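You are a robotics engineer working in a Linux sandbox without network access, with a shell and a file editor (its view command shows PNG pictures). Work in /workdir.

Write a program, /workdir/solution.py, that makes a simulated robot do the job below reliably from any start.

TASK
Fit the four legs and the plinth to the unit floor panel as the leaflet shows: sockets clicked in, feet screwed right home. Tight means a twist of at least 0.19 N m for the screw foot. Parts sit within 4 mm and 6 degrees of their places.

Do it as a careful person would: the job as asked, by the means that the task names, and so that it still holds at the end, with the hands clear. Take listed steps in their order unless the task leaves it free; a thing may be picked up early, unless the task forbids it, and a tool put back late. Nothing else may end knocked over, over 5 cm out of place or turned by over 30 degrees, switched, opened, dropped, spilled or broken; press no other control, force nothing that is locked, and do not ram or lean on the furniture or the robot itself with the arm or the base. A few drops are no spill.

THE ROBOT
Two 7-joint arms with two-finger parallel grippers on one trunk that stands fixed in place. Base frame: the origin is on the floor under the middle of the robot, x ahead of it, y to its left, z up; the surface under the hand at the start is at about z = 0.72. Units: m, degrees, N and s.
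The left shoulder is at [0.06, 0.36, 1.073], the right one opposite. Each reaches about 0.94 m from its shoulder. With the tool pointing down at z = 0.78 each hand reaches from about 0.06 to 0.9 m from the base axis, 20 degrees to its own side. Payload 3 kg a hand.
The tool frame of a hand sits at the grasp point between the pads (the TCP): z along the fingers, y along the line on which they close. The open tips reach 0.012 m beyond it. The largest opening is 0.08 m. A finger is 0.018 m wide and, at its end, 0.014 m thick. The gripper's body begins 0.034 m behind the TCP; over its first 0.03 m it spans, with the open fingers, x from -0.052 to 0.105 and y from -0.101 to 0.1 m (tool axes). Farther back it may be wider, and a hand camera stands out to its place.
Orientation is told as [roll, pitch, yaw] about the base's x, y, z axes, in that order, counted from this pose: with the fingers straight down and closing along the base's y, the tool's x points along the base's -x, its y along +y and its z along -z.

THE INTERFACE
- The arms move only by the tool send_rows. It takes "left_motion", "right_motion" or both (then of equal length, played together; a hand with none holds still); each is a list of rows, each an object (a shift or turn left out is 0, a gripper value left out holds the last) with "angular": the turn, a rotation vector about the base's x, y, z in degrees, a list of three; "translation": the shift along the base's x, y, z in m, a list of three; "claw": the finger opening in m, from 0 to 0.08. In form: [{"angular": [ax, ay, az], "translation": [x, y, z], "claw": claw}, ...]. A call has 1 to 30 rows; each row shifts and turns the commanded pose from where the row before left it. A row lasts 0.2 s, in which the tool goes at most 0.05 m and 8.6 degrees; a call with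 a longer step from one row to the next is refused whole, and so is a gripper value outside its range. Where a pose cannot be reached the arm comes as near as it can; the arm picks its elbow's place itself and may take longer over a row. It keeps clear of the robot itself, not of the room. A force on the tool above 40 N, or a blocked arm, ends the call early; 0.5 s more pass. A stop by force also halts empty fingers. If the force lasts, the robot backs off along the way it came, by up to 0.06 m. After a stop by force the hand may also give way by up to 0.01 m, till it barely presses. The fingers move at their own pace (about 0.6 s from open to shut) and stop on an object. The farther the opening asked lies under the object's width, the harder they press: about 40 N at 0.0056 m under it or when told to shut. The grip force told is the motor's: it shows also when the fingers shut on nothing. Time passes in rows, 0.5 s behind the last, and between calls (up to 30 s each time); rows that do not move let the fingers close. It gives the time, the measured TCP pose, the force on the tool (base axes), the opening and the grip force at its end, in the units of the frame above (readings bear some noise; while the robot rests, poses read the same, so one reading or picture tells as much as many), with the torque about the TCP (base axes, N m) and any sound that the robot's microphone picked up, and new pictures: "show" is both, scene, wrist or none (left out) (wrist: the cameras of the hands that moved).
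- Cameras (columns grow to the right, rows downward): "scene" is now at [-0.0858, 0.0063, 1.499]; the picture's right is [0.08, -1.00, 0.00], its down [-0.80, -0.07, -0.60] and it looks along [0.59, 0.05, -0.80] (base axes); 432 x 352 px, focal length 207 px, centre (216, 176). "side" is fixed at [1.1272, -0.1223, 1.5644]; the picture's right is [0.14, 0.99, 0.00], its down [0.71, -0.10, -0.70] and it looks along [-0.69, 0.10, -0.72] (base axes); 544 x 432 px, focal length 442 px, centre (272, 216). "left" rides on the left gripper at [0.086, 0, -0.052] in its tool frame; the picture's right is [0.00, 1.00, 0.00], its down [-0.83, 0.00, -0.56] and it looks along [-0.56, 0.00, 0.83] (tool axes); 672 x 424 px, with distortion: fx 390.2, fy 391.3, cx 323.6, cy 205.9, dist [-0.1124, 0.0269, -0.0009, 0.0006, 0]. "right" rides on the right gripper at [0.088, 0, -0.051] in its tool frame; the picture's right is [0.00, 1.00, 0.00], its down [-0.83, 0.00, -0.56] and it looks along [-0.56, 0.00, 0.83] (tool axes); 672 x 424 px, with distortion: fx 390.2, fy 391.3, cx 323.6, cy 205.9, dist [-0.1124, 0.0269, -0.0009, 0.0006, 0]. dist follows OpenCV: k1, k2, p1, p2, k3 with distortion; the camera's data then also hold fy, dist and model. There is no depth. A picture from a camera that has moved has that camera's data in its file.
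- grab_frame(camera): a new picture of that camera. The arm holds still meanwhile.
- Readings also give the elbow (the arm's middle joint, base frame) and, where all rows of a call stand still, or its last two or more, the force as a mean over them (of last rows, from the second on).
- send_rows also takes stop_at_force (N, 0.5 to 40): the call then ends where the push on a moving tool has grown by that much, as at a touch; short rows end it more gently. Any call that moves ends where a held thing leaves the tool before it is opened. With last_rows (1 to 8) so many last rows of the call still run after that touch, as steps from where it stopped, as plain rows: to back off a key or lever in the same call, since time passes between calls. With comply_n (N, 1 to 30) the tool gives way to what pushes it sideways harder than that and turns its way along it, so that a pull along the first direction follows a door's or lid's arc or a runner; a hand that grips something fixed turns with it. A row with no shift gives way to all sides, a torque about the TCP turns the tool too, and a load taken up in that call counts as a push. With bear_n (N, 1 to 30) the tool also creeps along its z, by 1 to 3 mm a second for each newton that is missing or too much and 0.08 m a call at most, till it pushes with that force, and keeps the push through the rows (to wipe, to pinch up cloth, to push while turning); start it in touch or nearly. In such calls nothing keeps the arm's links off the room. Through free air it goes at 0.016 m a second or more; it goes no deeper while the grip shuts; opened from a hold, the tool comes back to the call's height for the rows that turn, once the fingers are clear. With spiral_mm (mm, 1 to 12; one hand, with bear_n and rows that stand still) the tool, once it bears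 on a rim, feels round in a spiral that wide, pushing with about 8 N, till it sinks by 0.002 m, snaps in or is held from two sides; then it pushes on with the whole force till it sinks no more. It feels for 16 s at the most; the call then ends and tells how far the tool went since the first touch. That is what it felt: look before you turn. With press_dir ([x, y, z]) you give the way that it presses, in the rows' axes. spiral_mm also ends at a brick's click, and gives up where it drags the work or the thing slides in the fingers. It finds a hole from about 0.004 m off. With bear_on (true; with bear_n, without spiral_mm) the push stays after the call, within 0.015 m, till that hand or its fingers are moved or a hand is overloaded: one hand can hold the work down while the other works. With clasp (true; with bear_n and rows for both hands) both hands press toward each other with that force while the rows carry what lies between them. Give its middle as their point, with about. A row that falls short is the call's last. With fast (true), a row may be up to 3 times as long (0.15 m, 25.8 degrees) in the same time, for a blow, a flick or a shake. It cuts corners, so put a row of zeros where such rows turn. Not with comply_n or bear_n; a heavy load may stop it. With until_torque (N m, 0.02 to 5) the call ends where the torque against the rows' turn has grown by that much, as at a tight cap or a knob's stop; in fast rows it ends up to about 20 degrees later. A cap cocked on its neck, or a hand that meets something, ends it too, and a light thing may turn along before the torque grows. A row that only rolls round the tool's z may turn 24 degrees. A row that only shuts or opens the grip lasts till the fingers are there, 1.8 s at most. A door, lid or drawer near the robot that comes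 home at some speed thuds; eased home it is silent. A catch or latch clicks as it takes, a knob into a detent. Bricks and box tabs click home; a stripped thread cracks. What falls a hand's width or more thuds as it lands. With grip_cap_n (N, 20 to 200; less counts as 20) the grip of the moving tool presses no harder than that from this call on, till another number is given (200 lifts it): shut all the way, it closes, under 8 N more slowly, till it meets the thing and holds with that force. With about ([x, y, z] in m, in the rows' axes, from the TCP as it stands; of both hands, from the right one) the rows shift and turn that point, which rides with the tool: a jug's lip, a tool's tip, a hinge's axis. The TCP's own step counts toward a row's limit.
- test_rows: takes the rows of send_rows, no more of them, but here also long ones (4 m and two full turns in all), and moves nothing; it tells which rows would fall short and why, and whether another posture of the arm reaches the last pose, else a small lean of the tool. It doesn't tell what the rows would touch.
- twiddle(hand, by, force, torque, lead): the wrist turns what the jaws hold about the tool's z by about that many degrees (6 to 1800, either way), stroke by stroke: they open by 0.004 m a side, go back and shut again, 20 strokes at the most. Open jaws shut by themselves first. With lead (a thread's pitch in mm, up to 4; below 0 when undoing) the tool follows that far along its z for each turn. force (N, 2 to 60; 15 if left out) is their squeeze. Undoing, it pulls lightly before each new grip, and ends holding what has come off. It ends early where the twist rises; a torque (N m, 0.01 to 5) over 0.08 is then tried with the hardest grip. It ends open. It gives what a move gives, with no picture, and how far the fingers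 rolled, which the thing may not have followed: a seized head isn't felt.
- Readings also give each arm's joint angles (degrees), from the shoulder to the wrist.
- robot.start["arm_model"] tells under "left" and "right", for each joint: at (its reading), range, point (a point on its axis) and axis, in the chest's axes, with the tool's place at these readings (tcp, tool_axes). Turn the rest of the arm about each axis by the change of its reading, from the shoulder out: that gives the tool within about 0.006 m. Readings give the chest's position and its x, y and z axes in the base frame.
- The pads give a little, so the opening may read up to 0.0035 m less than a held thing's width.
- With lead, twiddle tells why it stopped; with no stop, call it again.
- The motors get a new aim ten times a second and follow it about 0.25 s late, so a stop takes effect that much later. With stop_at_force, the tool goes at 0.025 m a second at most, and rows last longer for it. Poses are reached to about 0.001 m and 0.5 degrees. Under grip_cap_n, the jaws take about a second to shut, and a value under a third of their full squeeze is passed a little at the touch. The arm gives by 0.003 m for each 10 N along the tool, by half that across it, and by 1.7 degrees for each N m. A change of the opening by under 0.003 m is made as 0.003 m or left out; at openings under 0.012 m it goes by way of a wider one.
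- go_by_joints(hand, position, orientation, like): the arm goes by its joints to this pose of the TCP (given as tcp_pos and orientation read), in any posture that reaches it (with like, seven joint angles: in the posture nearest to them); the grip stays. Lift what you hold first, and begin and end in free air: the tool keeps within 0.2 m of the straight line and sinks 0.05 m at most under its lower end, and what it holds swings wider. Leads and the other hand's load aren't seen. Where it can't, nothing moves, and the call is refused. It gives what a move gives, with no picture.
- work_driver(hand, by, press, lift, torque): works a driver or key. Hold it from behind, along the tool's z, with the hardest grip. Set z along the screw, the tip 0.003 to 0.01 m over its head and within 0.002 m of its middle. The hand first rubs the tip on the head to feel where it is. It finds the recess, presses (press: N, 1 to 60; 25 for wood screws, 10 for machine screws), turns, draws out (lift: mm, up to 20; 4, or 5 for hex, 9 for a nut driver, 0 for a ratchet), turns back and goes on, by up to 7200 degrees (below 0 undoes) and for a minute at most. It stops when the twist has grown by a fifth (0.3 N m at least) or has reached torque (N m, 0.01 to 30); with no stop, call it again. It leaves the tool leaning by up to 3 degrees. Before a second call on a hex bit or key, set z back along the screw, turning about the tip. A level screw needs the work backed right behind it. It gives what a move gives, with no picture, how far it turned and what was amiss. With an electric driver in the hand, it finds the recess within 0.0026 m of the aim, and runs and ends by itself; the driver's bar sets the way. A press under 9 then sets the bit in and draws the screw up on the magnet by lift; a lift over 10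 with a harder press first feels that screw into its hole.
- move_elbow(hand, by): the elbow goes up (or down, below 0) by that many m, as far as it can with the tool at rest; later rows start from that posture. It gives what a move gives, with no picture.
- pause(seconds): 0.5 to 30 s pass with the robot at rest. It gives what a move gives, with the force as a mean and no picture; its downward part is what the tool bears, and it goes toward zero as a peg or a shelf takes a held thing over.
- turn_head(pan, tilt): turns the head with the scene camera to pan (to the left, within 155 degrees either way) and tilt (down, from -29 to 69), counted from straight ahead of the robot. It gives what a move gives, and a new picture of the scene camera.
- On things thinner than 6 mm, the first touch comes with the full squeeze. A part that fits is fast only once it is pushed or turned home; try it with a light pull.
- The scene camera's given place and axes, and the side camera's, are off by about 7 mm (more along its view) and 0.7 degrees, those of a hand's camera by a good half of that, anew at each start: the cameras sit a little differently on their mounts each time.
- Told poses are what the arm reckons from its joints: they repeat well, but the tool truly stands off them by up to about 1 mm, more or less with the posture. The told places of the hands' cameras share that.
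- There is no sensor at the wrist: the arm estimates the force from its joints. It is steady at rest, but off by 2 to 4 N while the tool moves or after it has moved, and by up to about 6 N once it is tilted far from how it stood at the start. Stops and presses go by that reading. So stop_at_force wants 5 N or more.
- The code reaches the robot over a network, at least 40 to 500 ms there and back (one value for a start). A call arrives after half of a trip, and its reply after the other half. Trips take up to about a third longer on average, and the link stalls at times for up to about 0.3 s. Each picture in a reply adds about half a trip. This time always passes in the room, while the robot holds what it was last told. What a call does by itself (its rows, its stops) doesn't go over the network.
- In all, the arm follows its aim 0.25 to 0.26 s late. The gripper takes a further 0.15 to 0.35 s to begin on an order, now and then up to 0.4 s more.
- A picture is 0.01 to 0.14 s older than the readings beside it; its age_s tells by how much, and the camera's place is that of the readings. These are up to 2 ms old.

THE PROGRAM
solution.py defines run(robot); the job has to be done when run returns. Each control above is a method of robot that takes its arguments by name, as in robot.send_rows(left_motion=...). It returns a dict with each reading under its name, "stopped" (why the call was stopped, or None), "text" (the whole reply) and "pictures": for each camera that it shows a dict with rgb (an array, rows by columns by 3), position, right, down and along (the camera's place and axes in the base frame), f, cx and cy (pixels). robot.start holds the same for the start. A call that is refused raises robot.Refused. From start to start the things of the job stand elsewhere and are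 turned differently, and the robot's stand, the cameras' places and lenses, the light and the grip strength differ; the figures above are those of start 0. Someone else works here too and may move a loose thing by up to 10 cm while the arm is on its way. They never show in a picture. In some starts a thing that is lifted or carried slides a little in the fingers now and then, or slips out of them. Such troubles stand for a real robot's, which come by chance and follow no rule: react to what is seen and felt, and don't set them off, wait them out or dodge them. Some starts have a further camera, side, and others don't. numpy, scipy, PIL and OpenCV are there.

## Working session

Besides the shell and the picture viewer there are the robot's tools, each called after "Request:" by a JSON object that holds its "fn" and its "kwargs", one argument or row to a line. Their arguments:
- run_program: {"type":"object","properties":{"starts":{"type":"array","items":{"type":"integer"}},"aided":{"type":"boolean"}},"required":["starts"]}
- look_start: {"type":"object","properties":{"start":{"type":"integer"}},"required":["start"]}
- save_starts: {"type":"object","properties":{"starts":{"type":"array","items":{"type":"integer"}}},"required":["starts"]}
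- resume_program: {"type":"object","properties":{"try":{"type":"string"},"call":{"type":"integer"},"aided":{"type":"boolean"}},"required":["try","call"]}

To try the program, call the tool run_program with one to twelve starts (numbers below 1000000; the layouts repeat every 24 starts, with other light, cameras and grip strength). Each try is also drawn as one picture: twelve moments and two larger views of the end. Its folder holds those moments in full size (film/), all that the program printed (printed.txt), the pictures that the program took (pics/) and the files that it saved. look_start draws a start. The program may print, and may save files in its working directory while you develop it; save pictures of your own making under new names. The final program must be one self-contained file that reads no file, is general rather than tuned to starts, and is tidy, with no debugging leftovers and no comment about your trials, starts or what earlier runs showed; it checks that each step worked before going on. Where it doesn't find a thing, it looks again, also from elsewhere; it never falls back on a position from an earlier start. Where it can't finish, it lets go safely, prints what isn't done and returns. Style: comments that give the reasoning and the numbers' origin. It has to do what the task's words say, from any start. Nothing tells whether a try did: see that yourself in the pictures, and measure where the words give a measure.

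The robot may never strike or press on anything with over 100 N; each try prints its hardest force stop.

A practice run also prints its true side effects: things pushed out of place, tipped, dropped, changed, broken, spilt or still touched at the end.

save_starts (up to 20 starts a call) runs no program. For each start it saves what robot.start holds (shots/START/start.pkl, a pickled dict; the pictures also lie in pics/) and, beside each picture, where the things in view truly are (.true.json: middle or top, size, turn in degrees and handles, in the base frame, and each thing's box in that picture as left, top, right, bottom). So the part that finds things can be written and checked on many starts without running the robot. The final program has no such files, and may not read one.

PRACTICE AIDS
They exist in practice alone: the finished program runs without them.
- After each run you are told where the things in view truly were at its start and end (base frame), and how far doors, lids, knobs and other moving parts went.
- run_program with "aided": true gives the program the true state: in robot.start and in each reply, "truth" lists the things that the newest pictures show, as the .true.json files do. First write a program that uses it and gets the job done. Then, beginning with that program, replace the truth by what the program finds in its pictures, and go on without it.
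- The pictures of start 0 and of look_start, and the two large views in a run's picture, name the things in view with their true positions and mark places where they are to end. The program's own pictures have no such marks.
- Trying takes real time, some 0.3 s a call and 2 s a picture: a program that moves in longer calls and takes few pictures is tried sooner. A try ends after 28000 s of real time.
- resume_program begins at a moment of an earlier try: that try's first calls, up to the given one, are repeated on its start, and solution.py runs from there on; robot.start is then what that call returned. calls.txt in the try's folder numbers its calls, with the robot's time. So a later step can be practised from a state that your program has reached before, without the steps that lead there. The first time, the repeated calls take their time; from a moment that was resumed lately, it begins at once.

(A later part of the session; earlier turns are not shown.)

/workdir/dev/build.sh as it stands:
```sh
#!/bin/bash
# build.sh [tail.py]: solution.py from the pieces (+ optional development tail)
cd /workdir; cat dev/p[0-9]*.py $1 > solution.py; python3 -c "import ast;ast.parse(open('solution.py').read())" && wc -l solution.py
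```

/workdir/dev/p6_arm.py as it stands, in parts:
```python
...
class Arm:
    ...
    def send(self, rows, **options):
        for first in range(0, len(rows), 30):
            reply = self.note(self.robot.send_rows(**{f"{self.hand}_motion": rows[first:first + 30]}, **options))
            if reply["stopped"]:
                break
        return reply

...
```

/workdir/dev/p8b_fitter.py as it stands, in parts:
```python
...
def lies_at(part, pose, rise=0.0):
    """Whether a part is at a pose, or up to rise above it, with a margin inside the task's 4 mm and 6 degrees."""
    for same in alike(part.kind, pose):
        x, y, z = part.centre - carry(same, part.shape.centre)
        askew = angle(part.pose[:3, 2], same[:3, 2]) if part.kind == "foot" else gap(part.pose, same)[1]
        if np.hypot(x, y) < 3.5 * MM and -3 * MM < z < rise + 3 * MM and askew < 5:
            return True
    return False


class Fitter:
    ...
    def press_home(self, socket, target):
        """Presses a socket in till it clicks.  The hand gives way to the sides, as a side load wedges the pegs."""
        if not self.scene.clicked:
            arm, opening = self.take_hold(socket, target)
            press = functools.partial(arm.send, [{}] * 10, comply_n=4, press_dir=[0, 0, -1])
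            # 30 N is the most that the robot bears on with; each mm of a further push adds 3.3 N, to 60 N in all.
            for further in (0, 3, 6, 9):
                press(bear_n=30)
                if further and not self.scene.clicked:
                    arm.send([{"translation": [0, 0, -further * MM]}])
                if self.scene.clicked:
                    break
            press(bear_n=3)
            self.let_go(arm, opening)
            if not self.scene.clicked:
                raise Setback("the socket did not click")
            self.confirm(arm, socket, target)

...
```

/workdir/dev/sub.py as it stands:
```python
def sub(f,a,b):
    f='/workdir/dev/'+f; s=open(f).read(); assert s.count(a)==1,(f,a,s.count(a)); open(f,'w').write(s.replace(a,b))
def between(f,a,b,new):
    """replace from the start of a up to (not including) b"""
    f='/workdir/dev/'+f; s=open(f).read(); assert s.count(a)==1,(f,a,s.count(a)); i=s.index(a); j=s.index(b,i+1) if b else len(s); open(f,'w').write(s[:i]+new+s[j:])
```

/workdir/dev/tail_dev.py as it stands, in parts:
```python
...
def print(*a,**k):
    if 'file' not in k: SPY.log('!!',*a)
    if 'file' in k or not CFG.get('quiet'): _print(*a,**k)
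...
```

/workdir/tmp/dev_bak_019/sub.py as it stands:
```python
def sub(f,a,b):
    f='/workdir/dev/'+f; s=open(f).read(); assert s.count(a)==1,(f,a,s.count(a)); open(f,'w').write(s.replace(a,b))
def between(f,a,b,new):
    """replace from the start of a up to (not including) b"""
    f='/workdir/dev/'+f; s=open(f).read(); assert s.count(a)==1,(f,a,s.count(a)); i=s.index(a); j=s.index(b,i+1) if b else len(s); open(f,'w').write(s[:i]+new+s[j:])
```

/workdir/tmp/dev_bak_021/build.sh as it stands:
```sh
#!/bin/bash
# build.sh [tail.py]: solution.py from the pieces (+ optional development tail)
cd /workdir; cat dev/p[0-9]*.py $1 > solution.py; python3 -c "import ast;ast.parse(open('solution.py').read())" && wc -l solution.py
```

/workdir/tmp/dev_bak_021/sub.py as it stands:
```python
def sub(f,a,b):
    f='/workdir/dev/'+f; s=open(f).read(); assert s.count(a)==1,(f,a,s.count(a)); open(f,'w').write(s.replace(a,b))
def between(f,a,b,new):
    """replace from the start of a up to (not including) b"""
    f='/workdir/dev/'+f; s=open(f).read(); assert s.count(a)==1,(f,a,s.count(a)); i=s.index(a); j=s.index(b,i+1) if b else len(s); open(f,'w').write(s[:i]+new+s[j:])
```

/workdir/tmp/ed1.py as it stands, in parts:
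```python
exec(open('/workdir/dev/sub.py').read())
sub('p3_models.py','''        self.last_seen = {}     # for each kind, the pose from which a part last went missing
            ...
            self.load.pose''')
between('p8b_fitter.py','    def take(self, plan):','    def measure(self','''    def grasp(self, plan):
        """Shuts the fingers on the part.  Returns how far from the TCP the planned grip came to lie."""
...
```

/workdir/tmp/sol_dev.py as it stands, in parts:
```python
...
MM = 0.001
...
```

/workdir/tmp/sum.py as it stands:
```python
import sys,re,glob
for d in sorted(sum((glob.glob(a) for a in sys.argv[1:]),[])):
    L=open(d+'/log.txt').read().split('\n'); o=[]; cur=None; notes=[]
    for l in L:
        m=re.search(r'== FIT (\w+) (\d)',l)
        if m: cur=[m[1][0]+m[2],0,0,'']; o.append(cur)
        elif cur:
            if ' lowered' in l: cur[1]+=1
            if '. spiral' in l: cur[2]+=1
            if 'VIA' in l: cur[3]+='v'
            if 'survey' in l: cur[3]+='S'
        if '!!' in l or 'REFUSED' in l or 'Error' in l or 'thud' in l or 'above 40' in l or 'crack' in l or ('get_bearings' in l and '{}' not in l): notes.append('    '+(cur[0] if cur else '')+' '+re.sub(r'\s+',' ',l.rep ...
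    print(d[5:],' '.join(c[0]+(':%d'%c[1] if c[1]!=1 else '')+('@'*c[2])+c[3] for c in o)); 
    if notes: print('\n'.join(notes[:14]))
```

Request:
{"fn": "run_program", "kwargs": {
  "starts": [55,54,49,33]
}}

```text
start 55: the program ran to its end; ended at 394 s after 229 calls; force stops 0; side effects: none; picture: runs/025_start55/film.png
truly, at the start (base frame, m): leg tube middle [0.433, -0.098, 0.791], turned -90.0 degrees; leg tube middle [0.508, -0.098, 0.791], turned -90.0 degrees; leg tube middle [0.376, -0.088, 0.791], turned 117.0 degrees; leg tube middle [0.79, -0.047, 0.734], turned 100.0 degrees; plinth clip middle [0.675, 0.575, 0.745], turned 136.0 degrees; plinth clip middle [0.679, 0.499, 0.745], turned -85.0 degrees; plinth board middle [0.538, -0.252, 0.804], turned -90.0 degrees; leg socket middle [0.39, 0.675, 0.745], turned 104.0 degrees; screw foot middle [0.408, -0.175, 0.762], turned -90.0 degrees; leg socket middle [0.428, 0.482, 0.757], turned -90.0 degrees; screw foot middle [0.49, -0.175, 0.762], turned -90.0 degrees; leg socket middle [0.538, 0.577, 0.757], turned -90.0 degrees; screw foot middle [0.582, -0.096, 0.76], turned 157.0 degrees; leg socket middle [0.538, 0.482, 0.757], turned -90.0 degrees; screw foot middle [0.654, -0.175, 0.762], turned -90.0 degrees; unit floor panel middle [0.523, 0.187, 0.744], turned -90.0 degrees
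truly, at the end (base frame, m): leg tube middle [0.433, -0.098, 0.791], turned -90.0 degrees; leg tube middle [0.508, -0.098, 0.791], turned -90.0 degrees; leg tube middle [0.376, -0.088, 0.791], turned 117.0 degrees; leg tube middle [0.79, -0.047, 0.734], turned 100.0 degrees; plinth clip middle [0.675, 0.575, 0.745], turned 136.0 degrees; plinth clip middle [0.679, 0.499, 0.745], turned -85.0 degrees; plinth board middle [0.538, -0.252, 0.804], turned -90.0 degrees; leg socket middle [0.441, 0.372, 0.763], turned -90.0 degrees; screw foot middle [0.408, -0.175, 0.762], turned -90.0 degrees; leg socket middle [0.605, 0.372, 0.762], turned -90.0 degrees; screw foot middle [0.49, -0.175, 0.762], turned -90.0 degrees; leg socket middle [0.441, 0.032, 0.762], turned -90.0 degrees; screw foot middle [0.582, -0.096, 0.76], turned 157.0 degrees; leg socket middle [0.605, 0.032, 0.762], turned -90.0 degrees; screw foot middle [0.654, -0.175, 0.762], turned -90.0 degrees
truly, parts that move: vice handle turns from 0 (shut) to 5040 (open) degrees: 1440 at the start, 1440 to 1440 on the way, 1440 at the end
fitted 4 calls 229 t 394 real 522 cpu 56

start 54: the program ran to its end; ended at 399 s after 231 calls; force stops 0; side effects: none; picture: runs/025_start54/film.png
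truly, at the start (base frame, m): leg tube middle [0.633, -0.148, 0.791], turned -90.0 degrees; leg tube middle [0.708, -0.148, 0.791], turned -90.0 degrees; leg tube middle [0.783, -0.148, 0.791], turned -90.0 degrees; leg tube middle [0.858, -0.148, 0.791], turned -90.0 degrees; plinth clip middle [0.817, 0.571, 0.745], turned 18.0 degrees; plinth clip middle [0.84, 0.422, 0.745], turned -26.0 degrees; plinth board middle [0.738, -0.302, 0.804], turned -90.0 degrees; leg socket middle [0.628, 0.527, 0.757], turned -90.0 degrees; screw foot middle [0.608, -0.225, 0.762], turned -90.0 degrees; leg socket middle [0.628, 0.432, 0.757], turned -90.0 degrees; screw foot middle [0.562, -0.148, 0.76], turned -68.0 degrees; leg socket middle [0.727, 0.609, 0.74], turned 92.0 degrees; screw foot middle [0.772, -0.225, 0.762], turned -90.0 degrees; leg socket middle [0.738, 0.432, 0.757], turned -90.0 degrees; screw foot middle [0.89, -0.226, 0.761], turned -6.0 degrees; unit floor panel middle [0.723, 0.137, 0.744], turned -90.0 degrees
truly, at the end (base frame, m): leg tube middle [0.633, -0.148, 0.791], turned -90.0 degrees; leg tube middle [0.708, -0.148, 0.791], turned -90.0 degrees; leg tube middle [0.783, -0.148, 0.791], turned -90.0 degrees; leg tube middle [0.858, -0.148, 0.791], turned -90.0 degrees; plinth clip middle [0.817, 0.571, 0.745], turned 18.0 degrees; plinth clip middle [0.84, 0.422, 0.745], turned -26.0 degrees; plinth board middle [0.738, -0.302, 0.804], turned -90.0 degrees; leg socket middle [0.641, 0.322, 0.763], turned -90.0 degrees; screw foot middle [0.608, -0.225, 0.762], turned -90.0 degrees; leg socket middle [0.805, 0.322, 0.763], turned -90.0 degrees; screw foot middle [0.562, -0.148, 0.76], turned -68.0 degrees; leg socket middle [0.805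, -0.018, 0.763], turned -90.0 degrees; screw foot middle [0.772, -0.225, 0.762], turned -90.0 degrees; leg socket middle [0.641, -0.018, 0.763], turned -90.0 degrees; screw foot middle [0.89, -0.227, 0.761], turned -7.0 degrees
truly, parts that move: vice handle turns from 0 (shut) to 5040 (open) degrees: 1440 at the start, 1440 to 1440 on the way, 1440 at the end
fitted 4 calls 231 t 399 real 544 cpu 34

start 49: the program ran to its end; ended at 317 s after 187 calls; force stops 0; side effects: none; picture: runs/025_start49/film.png
truly, at the start (base frame, m): leg tube middle [0.583, -0.098, 0.791], turned -90.0 degrees; leg tube middle [0.658, -0.098, 0.791], turned -90.0 degrees; leg tube middle [0.733, -0.098, 0.791], turned -90.0 degrees; leg tube middle [0.528, -0.098, 0.791], turned -58.0 degrees; plinth clip middle [0.829, 0.638, 0.744], turned -167.0 degrees; plinth clip middle [0.839, 0.449, 0.745], turned -91.0 degrees; plinth board middle [0.688, -0.252, 0.804], turned -90.0 degrees; leg socket middle [0.549, 0.637, 0.748], turned -127.0 degrees; screw foot middle [0.511, -0.195, 0.76], turned -176.0 degrees; leg socket middle [0.578, 0.482, 0.757], turned -90.0 degrees; screw foot middle [0.64, -0.175, 0.762], turned -90.0 degrees; leg socket middle [0.688, 0.577, 0.757], turned -90.0 degrees; screw foot middle [0.722, -0.175, 0.762], turned -90.0 degrees; leg socket middle [0.688, 0.482, 0.757], turned -90.0 degrees; screw foot middle [0.804, -0.175, 0.762], turned -90.0 degrees; unit floor panel middle [0.673, 0.187, 0.744], turned -90.0 degrees
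truly, at the end (base frame, m): leg tube middle [0.583, -0.098, 0.791], turned -90.0 degrees; leg tube middle [0.658, -0.098, 0.791], turned -90.0 degrees; leg tube middle [0.733, -0.098, 0.791], turned -90.0 degrees; leg tube middle [0.528, -0.098, 0.791], turned -58.0 degrees; plinth clip middle [0.829, 0.639, 0.744], turned -168.0 degrees; plinth clip middle [0.839, 0.449, 0.745], turned -91.0 degrees; plinth board middle [0.688, -0.252, 0.804], turned -90.0 degrees; leg socket middle [0.591, 0.371, 0.763], turned -90.0 degrees; screw foot middle [0.511, -0.195, 0.76], turned -176.0 degrees; leg socket middle [0.591, 0.032, 0.762], turned -90.0 degrees; screw foot middle [0.64, -0.175, 0.762], turned -90.0 degrees; leg socket middle [0.755, 0.372, 0.762], turned -90.0 degrees; screw foot middle [0.722, -0.175, 0.762], turned -90.0 degrees; leg socket middle [0.755, 0.032, 0.762], turned -90.0 degrees; screw foot middle [0.804, -0.175, 0.762], turned -90.0 degrees
truly, parts that move: vice handle turns from 0 (shut) to 5040 (open) degrees: 1440 at the start, 1440 to 1440 on the way, 1440 at the end
fitted 4 calls 187 t 317 real 432 cpu 30

start 33: the program ran to its end; ended at 328 s after 186 calls; force stops 0; side effects: none; picture: runs/025_start33/film.png
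truly, at the start (base frame, m): leg tube middle [0.533, -0.098, 0.791], turned -90.0 degrees; leg tube middle [0.608, -0.098, 0.791], turned -90.0 degrees; leg tube middle [0.683, -0.098, 0.791], turned -90.0 degrees; leg tube middle [0.873, -0.061, 0.734], turned -139.0 degrees; plinth clip middle [0.804, 0.632, 0.738], turned -41.0 degrees; plinth clip middle [0.752, 0.498, 0.745], turned -93.0 degrees; plinth board middle [0.638, -0.252, 0.804], turned -90.0 degrees; leg socket middle [0.528, 0.577, 0.757], turned -90.0 degrees; screw foot middle [0.462, -0.128, 0.76], turned -48.0 degrees; leg socket middle [0.528, 0.482, 0.757], turned -90.0 degrees; screw foot middle [0.59, -0.175, 0.762], turned -90.0 degrees; leg socket middle [0.708, 0.593, 0.755], turned 153.0 degrees; screw foot middle [0.672, -0.175, 0.762], turned -90.0 degrees; leg socket middle [0.638, 0.482, 0.757], turned -90.0 degrees; screw foot middle [0.754, -0.175, 0.762], turned -90.0 degrees; unit floor panel middle [0.623, 0.187, 0.744], turned -90.0 degrees
truly, at the end (base frame, m): leg tube middle [0.533, -0.098, 0.791], turned -90.0 degrees; leg tube middle [0.608, -0.098, 0.791], turned -90.0 degrees; leg tube middle [0.683, -0.098, 0.791], turned -90.0 degrees; leg tube middle [0.873, -0.061, 0.734], turned -139.0 degrees; plinth clip middle [0.805, 0.632, 0.738], turned -41.0 degrees; plinth clip middle [0.752, 0.498, 0.745], turned -93.0 degrees; plinth board middle [0.638, -0.252, 0.804], turned -90.0 degrees; leg socket middle [0.705, 0.372, 0.762], turned -90.0 degrees; screw foot middle [0.462, -0.128, 0.76], turned -48.0 degrees; leg socket middle [0.541, 0.031, 0.763], turned -90.0 degrees; screw foot middle [0.59, -0.175, 0.762], turned -90.0 degrees; leg socket middle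 [0.541, 0.371, 0.763], turned 90.0 degrees; screw foot middle [0.672, -0.175, 0.762], turned -90.0 degrees; leg socket middle [0.705, 0.032, 0.763], turned -90.0 degrees; screw foot middle [0.754, -0.175, 0.762], turned -90.0 degrees
truly, parts that move: vice handle turns from 0 (shut) to 5040 (open) degrees: 1440 at the start, 1440 to 1440 on the way, 1440 at the end
fitted 4 calls 186 t 328 real 479 cpu 31
```

```bash
cd /workdir; python3 tmp/sum.py 'runs/025*'; sed -n '2,62p' runs/025_start54/log.txt | grep -v 'homed\|sight\|taken' | cut -c1-170;  grep -h 'confirmed' runs/025*/log.txt | cut -c12-60 | paste - - | column -t
```

```text
025_start33 s0@ s1@ s2@ s3 t2:0
    t2  185 325s !! Stopping: dev stop.
    t2  186 328s !! Not fitted: 4 x tube, 2 x clip, 4 x foot, 1 x plinth.
025_start49 s0 s1@ s2 s3 t2:0
    t2  186 315s !! Stopping: dev stop.
    t2  187 317s !! Not fitted: 4 x tube, 2 x clip, 4 x foot, 1 x plinth.
025_start54 s0 s1@ s2 s3@ t2:0
    s0  98 162s !! the socket does not seem to be in its place.
    s2  160 275s !! the socket slipped in the left hand.
    t2  230 396s !! Stopping: dev stop.
    t2  231 399s !! Not fitted: 4 x tube, 2 x clip, 4 x foot, 1 x plinth.
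025_start55 s0 s1 s2 s3:2@v t2:0
    s0  74 139s !! the socket slipped in the left hand.
    t2  228 391s !! Stopping: dev stop.
    t2  229 394s !! Not fitted: 4 x tube, 2 x clip, 4 x foot, 1 x plinth.
  65   89s == FIT socket 0 real 110
  65   89s   plan left direct from [  3.2 471.3 -13.6] tilt 24 tool 6/30 c4.5 w40
  69  116s    come_to socket q0.78 moved [ 0.4 -0.3  0.3] [ 0.  -0.  -0.2] 
  78  132s    measure socket True q0.58 moved [0.6 0.2 0. ] [ 0.1 -0.  -0.1] 
  82  138s    lowered False [0.4 0.4 8.6] [-0.1 -0.1  0.3]
  82  138s    let_in socket True 1 [0.5 0.3 8.6] [-0.1 -0.1  0.3]
  85  143s    confirm socket q0.44 moved [0.2 1.6 3.3] [-2.5  0.3 -0.3] 
  98  162s    look_round missing {}
  98  162s !! Trying again: the socket does not seem to be in its place.
 108  177s    look_round missing {}
 111  181s    come_to socket q0.67 moved [ 0.3 -0.1 -0.2] [ 0.5 -0.3  0. ] 
 115  187s    hold socket right tool 15 [ 0.5 -0.9  8.5]
 116  190s     . bear 30 [(array([789.5, -18. , 775.4]), [-0.4, 16.0, -179.9], [-6.4, -3.1, 31.1])]  ['heard: snap']
 117  193s     . bear 3 [(array([788.3, -18.8, 775.2]), [-0.3, 15.6, 180.0], [1.8, 3.9, 3.4])]  
 120  197s    confirm socket q0.69 moved [-0.2 -0.7  0.6] [ 0.   0.  -0.1] 
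 120  197s    confirmed socket [-0.2 -0.7  0.6]
 120  197s == FIT socket 1 real 225
 120  197s   plan left direct from [ 14.8 294.2   3.6] tilt 0 tool 0/0 c2.0 w40
 125  208s    come_to socket q0.77 moved [0.2 0.3 0.8] [ 0.3  0.  -0. ] 
 132  220s    measure socket True q0.74 moved [0.  0.1 0.5] [ 0.5  0.7 -0. ] 
 136  226s    lowered False [-0.4 -0.3  9.2] [ 0.2 -0.1 -0.1]
 137  239s     . spiral ['first touch: [-0.0008, -0.0007, -0.0054]'] it sank and bears again, or is held from two sides; the comm 
 137  239s    let_in socket True 1 [-0.6 -0.7  2.2] [ 0.7 -0.7  0.3]
 140  243s    confirm socket q0.75 moved [-0.7  0.2 -3.1] [ 0.7 -0.8  0. ] 
 140  243s    confirmed socket [-0.7  0.2  2.9]
 143  246s    come_to socket q0.75 moved [ 0.  -0.1 -0.2] [ 0. -0. -0.] 
 147  252s    hold socket left tool 0 [-0.7  0.1  2.6]
 148  254s     . bear 30 [(array([640.7, -19.2, 777.2]), [-0.1, -0.1, -90.2], [-0.7, 1.8, 29.4])]  ['heard: snap']
 149  257s     . bear 3 [(array([640.2, -18.9, 777.2]), [0.0, 0.0, -90.1], [3.1, -2.5, 0.9])]  
 152  262s    confirm socket q0.76 moved [-0.1  0.2  1.5] [ 0.1  0.  -0. ] 
 152  262s    confirmed socket [-0.1  0.2  1.5]
 152  262s == FIT socket 2 real 339
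 152  262s   plan left direct from [-95.2 294.3   3.8] tilt 0 tool 0/0 c2.2 w40
 155  266s    come_to socket q0.76 moved [0.4 0.3 0.4] [ 0.1 -0.2  0.1] 
 160  275s     . send_rows the held thing left the tool; the commanded pose is now the measured one 
 160  275s !! Trying again: the socket slipped in the left hand.
 171  290s    look_round missing {}
 171  290s   plan left direct from [-94.3 295.5   3.9] tilt 0 tool 0/0 c2.2 w40
 174  295s    come_to socket q0.78 moved [0.4 0.3 0.5] [ 0.1 -0.2  0. ] 
 181  306s    measure socket True q0.66 moved [-0.1  0.4  0.3] [0.2 0.2 0. ] 
 185  312s    lowered False [0.1 0.6 7.7] [-0.1 -0.3 -0.1]
 185  312s    let_in socket True 1 [0.3 0.5 7.7] [-0.1 -0.3 -0.1]
 188  317s    confirm socket q0.75 moved [0.  0.5 1.4] [ 0.1 -0.2 -0. ] 
 188  317s    confirmed socket [0.  0.5 7.4]
 191  319s    come_to socket q0.74 moved [-0.1  0.3  0.2] [-0.1 -0.   0. ] bash: column: command not found
```

```bash
cd /workdir; grep -h 'confirmed' runs/025*/log.txt | sed 's/.*socket//' | paste - - - -; grep -h 'bear 30' runs/025*/log.txt | cut -c22-140; cat > tmp/ed2.py <<'E'
exec(open('/workdir/dev/sub.py').read())
sub('p8b_fitter.py','''    """Whether a part is at a pose, or up to rise above it, with a margin inside the task's 4 mm and 6 degrees."""
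''','''    """Whether a part is at a pose, with a margin inside the task's 4 mm and 6 degrees.

    One that is not made fast yet stands about rise higher, give or take a half.
    """
''')
sub('p8b_fitter.py','''-3 * MM < z < rise + 3 * MM''','''-3 * MM < z < 1.5 * rise + 3 * MM''')
between('p8b_fitter.py','''            # 30 N is the most that''','''            press(bear_n=3)''','''            press(bear_n=30)
            # The robot bears on with 30 N at the most; each mm of a further push adds 3.3 N, to 60 N in all.
            for further in (3, 6, 9):
                if not self.scene.clicked:
                    press(bear_n=30, spiral_mm=4)
                if not self.scene.clicked:
                    arm.send([{"translation": [0, 0, -further * MM]}])
''')
E
python3 tmp/ed2.py; cat > solution.py <<'E'
import numpy as np
def show(tag,r):
    print(tag,'t%.1f'%r['t'],np.round(np.array(r['left_tcp_pos'])*1000,1),r['left_orientation'],'F',r['left_ft_force'],'T',r['left_torque'],r['left_grip_width'],(r.get('stopped') or '')[:150],[l for l in r['text'].split('\n') if 'heard' in l])
    return r
def run(robot):
    show('start',robot.start)
    S=lambda tag,rows,**k: show(tag,robot.send_rows(left_motion=rows,**k))
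    for f in (3,6,9):
        S('spiral',[{}]*10,bear_n=30,comply_n=4,spiral_mm=4,press_dir=[0,0,-1])
        S('push',[{'translation':[0,0,-f/1000]}])
    S('bear3',[{}]*10,bear_n=3,comply_n=4,press_dir=[0,0,-1])
E
```

```text
 [1.  1.  4.6]	 [0.5 1.3 1.7]	 [0.6 0.9 7. ]	 [0.  0.6 1.3]
 [-1.3  0.2  5.5]	 [-0.4  0.5  1. ]	 [0.3 0.  8.8]	 [-0.1  0.3  1.2]
 [0.2 0.1 9. ]	 [-0.5  0.8  1. ]	 [ 1.2 -0.3  3.8]	 [0.2 0.1 1.5]
 [ 0.4 -1.2  7.1]	 [-0.1 -0.3  1.3]	 [0.1 0.2 8.9]	 [ 0.1 -0.5  1.3]
 [-0.2 -0.7  0.6]	 [-0.7  0.2  2.9]	 [-0.1  0.2  1.5]	 [0.  0.5 7.4]
 [-0.2  0.8  1.1]	 [1.1 1.9 3.9]	 [0.2 1.5 1.2]	 [ 0.3 -0.7  8.9]
 [-0.4 -0.   1.2]	 [0.7 0.5 5.8]	 [0.3 0.5 0.9]	 [ 0.5 -0.1  8.8]
 [ 0.2 -0.1  1. ]	 [-0.3  2.2  5.8]	 [-0.2  1.4  1.2]	
 30 [(array([706. ,  31.7, 777.5]), [0.9, 0.0, -90.1], [-6.0, 1.6, 28.1])]  ['heard: snap']
 30 [(array([541.5,  32.7, 771.8]), [0.5, 0.0, -90.0], [-2.8, 1.5, 31.9])]  ['heard: snap']
 30 [(array([704.7, 371.7, 772.5]), [-0.1, -0.7, -90.1], [-6.5, 2.7, 30.8])]  ['heard: snap']
 30 [(array([541.4, 372.3, 773. ]), [0.3, -0.5, -90.1], [-5.9, 2.4, 29.5])]  ['heard: snap']
 30 [(array([755.9,  32.3, 776.4]), [0.6, -15.7, -90.2], [-5.4, 3.0, 28.8])]  ['heard: snap']
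 30 [(array([591.8,  30. , 774.7]), [0.4, -0.1, -90.0], [-3.4, 4.1, 29.6])]  ['heard: snap']
 30 [(array([756.1, 372. , 773.5]), [0.4, -0.8, -90.2], [-3.7, 1.0, 30.1])]  ['heard: snap']
 30 [(array([591.4, 370.5, 774.4]), [0.0, 0.1, -90.0], [-1.4, 1.4, 24.1])]  ['heard: snap']
 30 [(array([789.5, -18. , 775.4]), [-0.4, 16.0, -179.9], [-6.4, -3.1, 31.1])]  ['heard: snap']
 30 [(array([640.7, -19.2, 777.2]), [-0.1, -0.1, -90.2], [-0.7, 1.8, 29.4])]  ['heard: snap']
 30 [(array([804.8, 321.1, 772.3]), [-0.2, -0.2, -90.1], [-3.4, -0.4, 27.2])]  ['heard: snap']
 30 [(array([641.8, 322.7, 777.1]), [-0.1, 0.7, -90.1], [-1.5, -1.0, 28.7])]  ['heard: snap']
 30 [(array([605.5,  32.7, 772.9]), [0.1, -1.0, -90.0], [-3.0, 3.5, 29.3])]  ['heard: snap']
 30 [(array([440.9,  32. , 773.2]), [0.1, 0.1, -90.1], [-1.9, 1.0, 31.1])]  ['heard: snap']
 30 [(array([605.6, 372.4, 773.1]), [0.2, 0.0, -90.0], [-4.5, 1.4, 30.2])]  ['heard: snap']
 30 [(array([440.8, 371.8, 777.4]), [-0.2, 1.0, -89.9], [-3.5, -2.3, 29.8])]  ['heard: snap']
```

Request:
{"fn": "resume_program", "kwargs": {
  "try": "022_start55",
  "call": 82
}}

```text
start 55: the program ran to its end; ended at 193 s after 7 calls; force stops 0; side effects: legs socket3 is still touched; picture: runs/026_start55/film.png
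truly, at the start (base frame, m): leg tube middle [0.433, -0.098, 0.791], turned -90.0 degrees; leg tube middle [0.508, -0.098, 0.791], turned -90.0 degrees; leg tube middle [0.376, -0.088, 0.791], turned 117.0 degrees; leg tube middle [0.79, -0.047, 0.734], turned 100.0 degrees; plinth clip middle [0.675, 0.575, 0.745], turned 136.0 degrees; plinth clip middle [0.679, 0.499, 0.745], turned -85.0 degrees; plinth board middle [0.538, -0.252, 0.804], turned -90.0 degrees; leg socket middle [0.39, 0.675, 0.745], turned 104.0 degrees; screw foot middle [0.408, -0.175, 0.762], turned -90.0 degrees; leg socket middle [0.428, 0.482, 0.757], turned -90.0 degrees; screw foot middle [0.49, -0.175, 0.762], turned -90.0 degrees; leg socket middle [0.538, 0.577, 0.757], turned -90.0 degrees; screw foot middle [0.582, -0.096, 0.76], turned 157.0 degrees; leg socket middle [0.538, 0.482, 0.757], turned -90.0 degrees; screw foot middle [0.654, -0.175, 0.762], turned -90.0 degrees; unit floor panel middle [0.523, 0.187, 0.744], turned -90.0 degrees
truly, at the end (base frame, m): leg tube middle [0.433, -0.098, 0.791], turned -90.0 degrees; leg tube middle [0.508, -0.098, 0.791], turned -90.0 degrees; leg tube middle [0.376, -0.088, 0.791], turned 117.0 degrees; leg tube middle [0.79, -0.047, 0.734], turned 100.0 degrees; plinth clip middle [0.675, 0.575, 0.745], turned 136.0 degrees; plinth clip middle [0.679, 0.499, 0.745], turned -85.0 degrees; plinth board middle [0.538, -0.252, 0.804], turned -90.0 degrees; leg socket middle [0.39, 0.675, 0.745], turned 104.0 degrees; screw foot middle [0.408, -0.175, 0.762], turned -90.0 degrees; leg socket middle [0.428, 0.482, 0.757], turned -90.0 degrees; screw foot middle [0.49, -0.175, 0.762], turned -90.0 degrees; leg socket middle [0.538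, 0.577, 0.757], turned -90.0 degrees; screw foot middle [0.582, -0.096, 0.76], turned 157.0 degrees; leg socket middle [0.604, 0.032, 0.763], turned -90.0 degrees; screw foot middle [0.654, -0.175, 0.762], turned -90.0 degrees; unit legs board middle [0.528, 0.177, 0.742], turned -90.0 degrees
start t155.9 [606.1  28.7 779.4] [-0.5, -1.0, -90.0] F [-11.8, 7.5, 29.5] T [-0.02, 0.29, 0.2] 0.04  []
spiral t166.4 [604.6  30.3 778. ] [0.5, -3.1, -90.1] F [2.0, -1.9, -2.6] T [-0.03, 0.21, 0.13] 0.04 stopped in row 10 (left hand): it sank and bears again, or is held from two sides; the commanded pose is now the measured one ['heard: snap']
push t167.1 [604.7  30.3 778. ] [0.5, -3.1, -90.1] F [-2.2, 0.6, 5.7] T [0.02, 0.24, 0.13] 0.04  []
spiral t172.4 [604.4  30.8 777.8] [0.9, -3.6, -90.1] F [-0.8, -1.4, 0.8] T [0.13, -0.1, 0.17] 0.04 stopped in row 10 (left hand): it sank and bears again, or is held from two sides; the commanded pose is now the measured one []
push t173.2 [604.5  30.8 777.7] [0.8, -3.6, -90.1] F [-3.4, 1.1, 10.7] T [0.13, -0.09, 0.21] 0.04  []
spiral t190.0 [605.1  30.3 776.1] [-0.8, -3.4, -89.9] F [1.3, 2.1, 8.3] T [-0.07, 0.09, 0.06] 0.04  []
push t190.8 [605.1  30.3 776. ] [-0.8, -3.4, -89.9] F [-7.9, 6.7, 24.0] T [-0.05, -0.43, 0.18] 0.04  []
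bear3 t193.3 [604.   30.4 776.2] [-0.9, -3.8, -90.2] F [1.0, 0.0, 4.6] T [0.1, -0.23, 0.37] 0.04  []
```

```bash
cd /workdir; cat > tmp/ed3.py <<'E'
exec(open('/workdir/dev/sub.py').read())
between('p8b_fitter.py','''            press(bear_n=30)
            # The robot bears''','''            press(bear_n=3)''','''            # The robot bears on with 30 N at the most; each mm of a further push adds 3.3 N, to 60 N in all.
            for further in (0, 5, 9):
                if further:
                    press(bear_n=30, spiral_mm=4)
                press(bear_n=30)
                if further and not self.scene.clicked:
                    arm.send([{"translation": [0, 0, -further * MM]}])
                if self.scene.clicked:
                    break
''')
E
python3 tmp/ed3.py; echo '{"views":1,"limit":5400,"quiet":1}' > dev/cfg.json; dev/build.sh dev/tail_dev.py
```

```text
2061 solution.py
```

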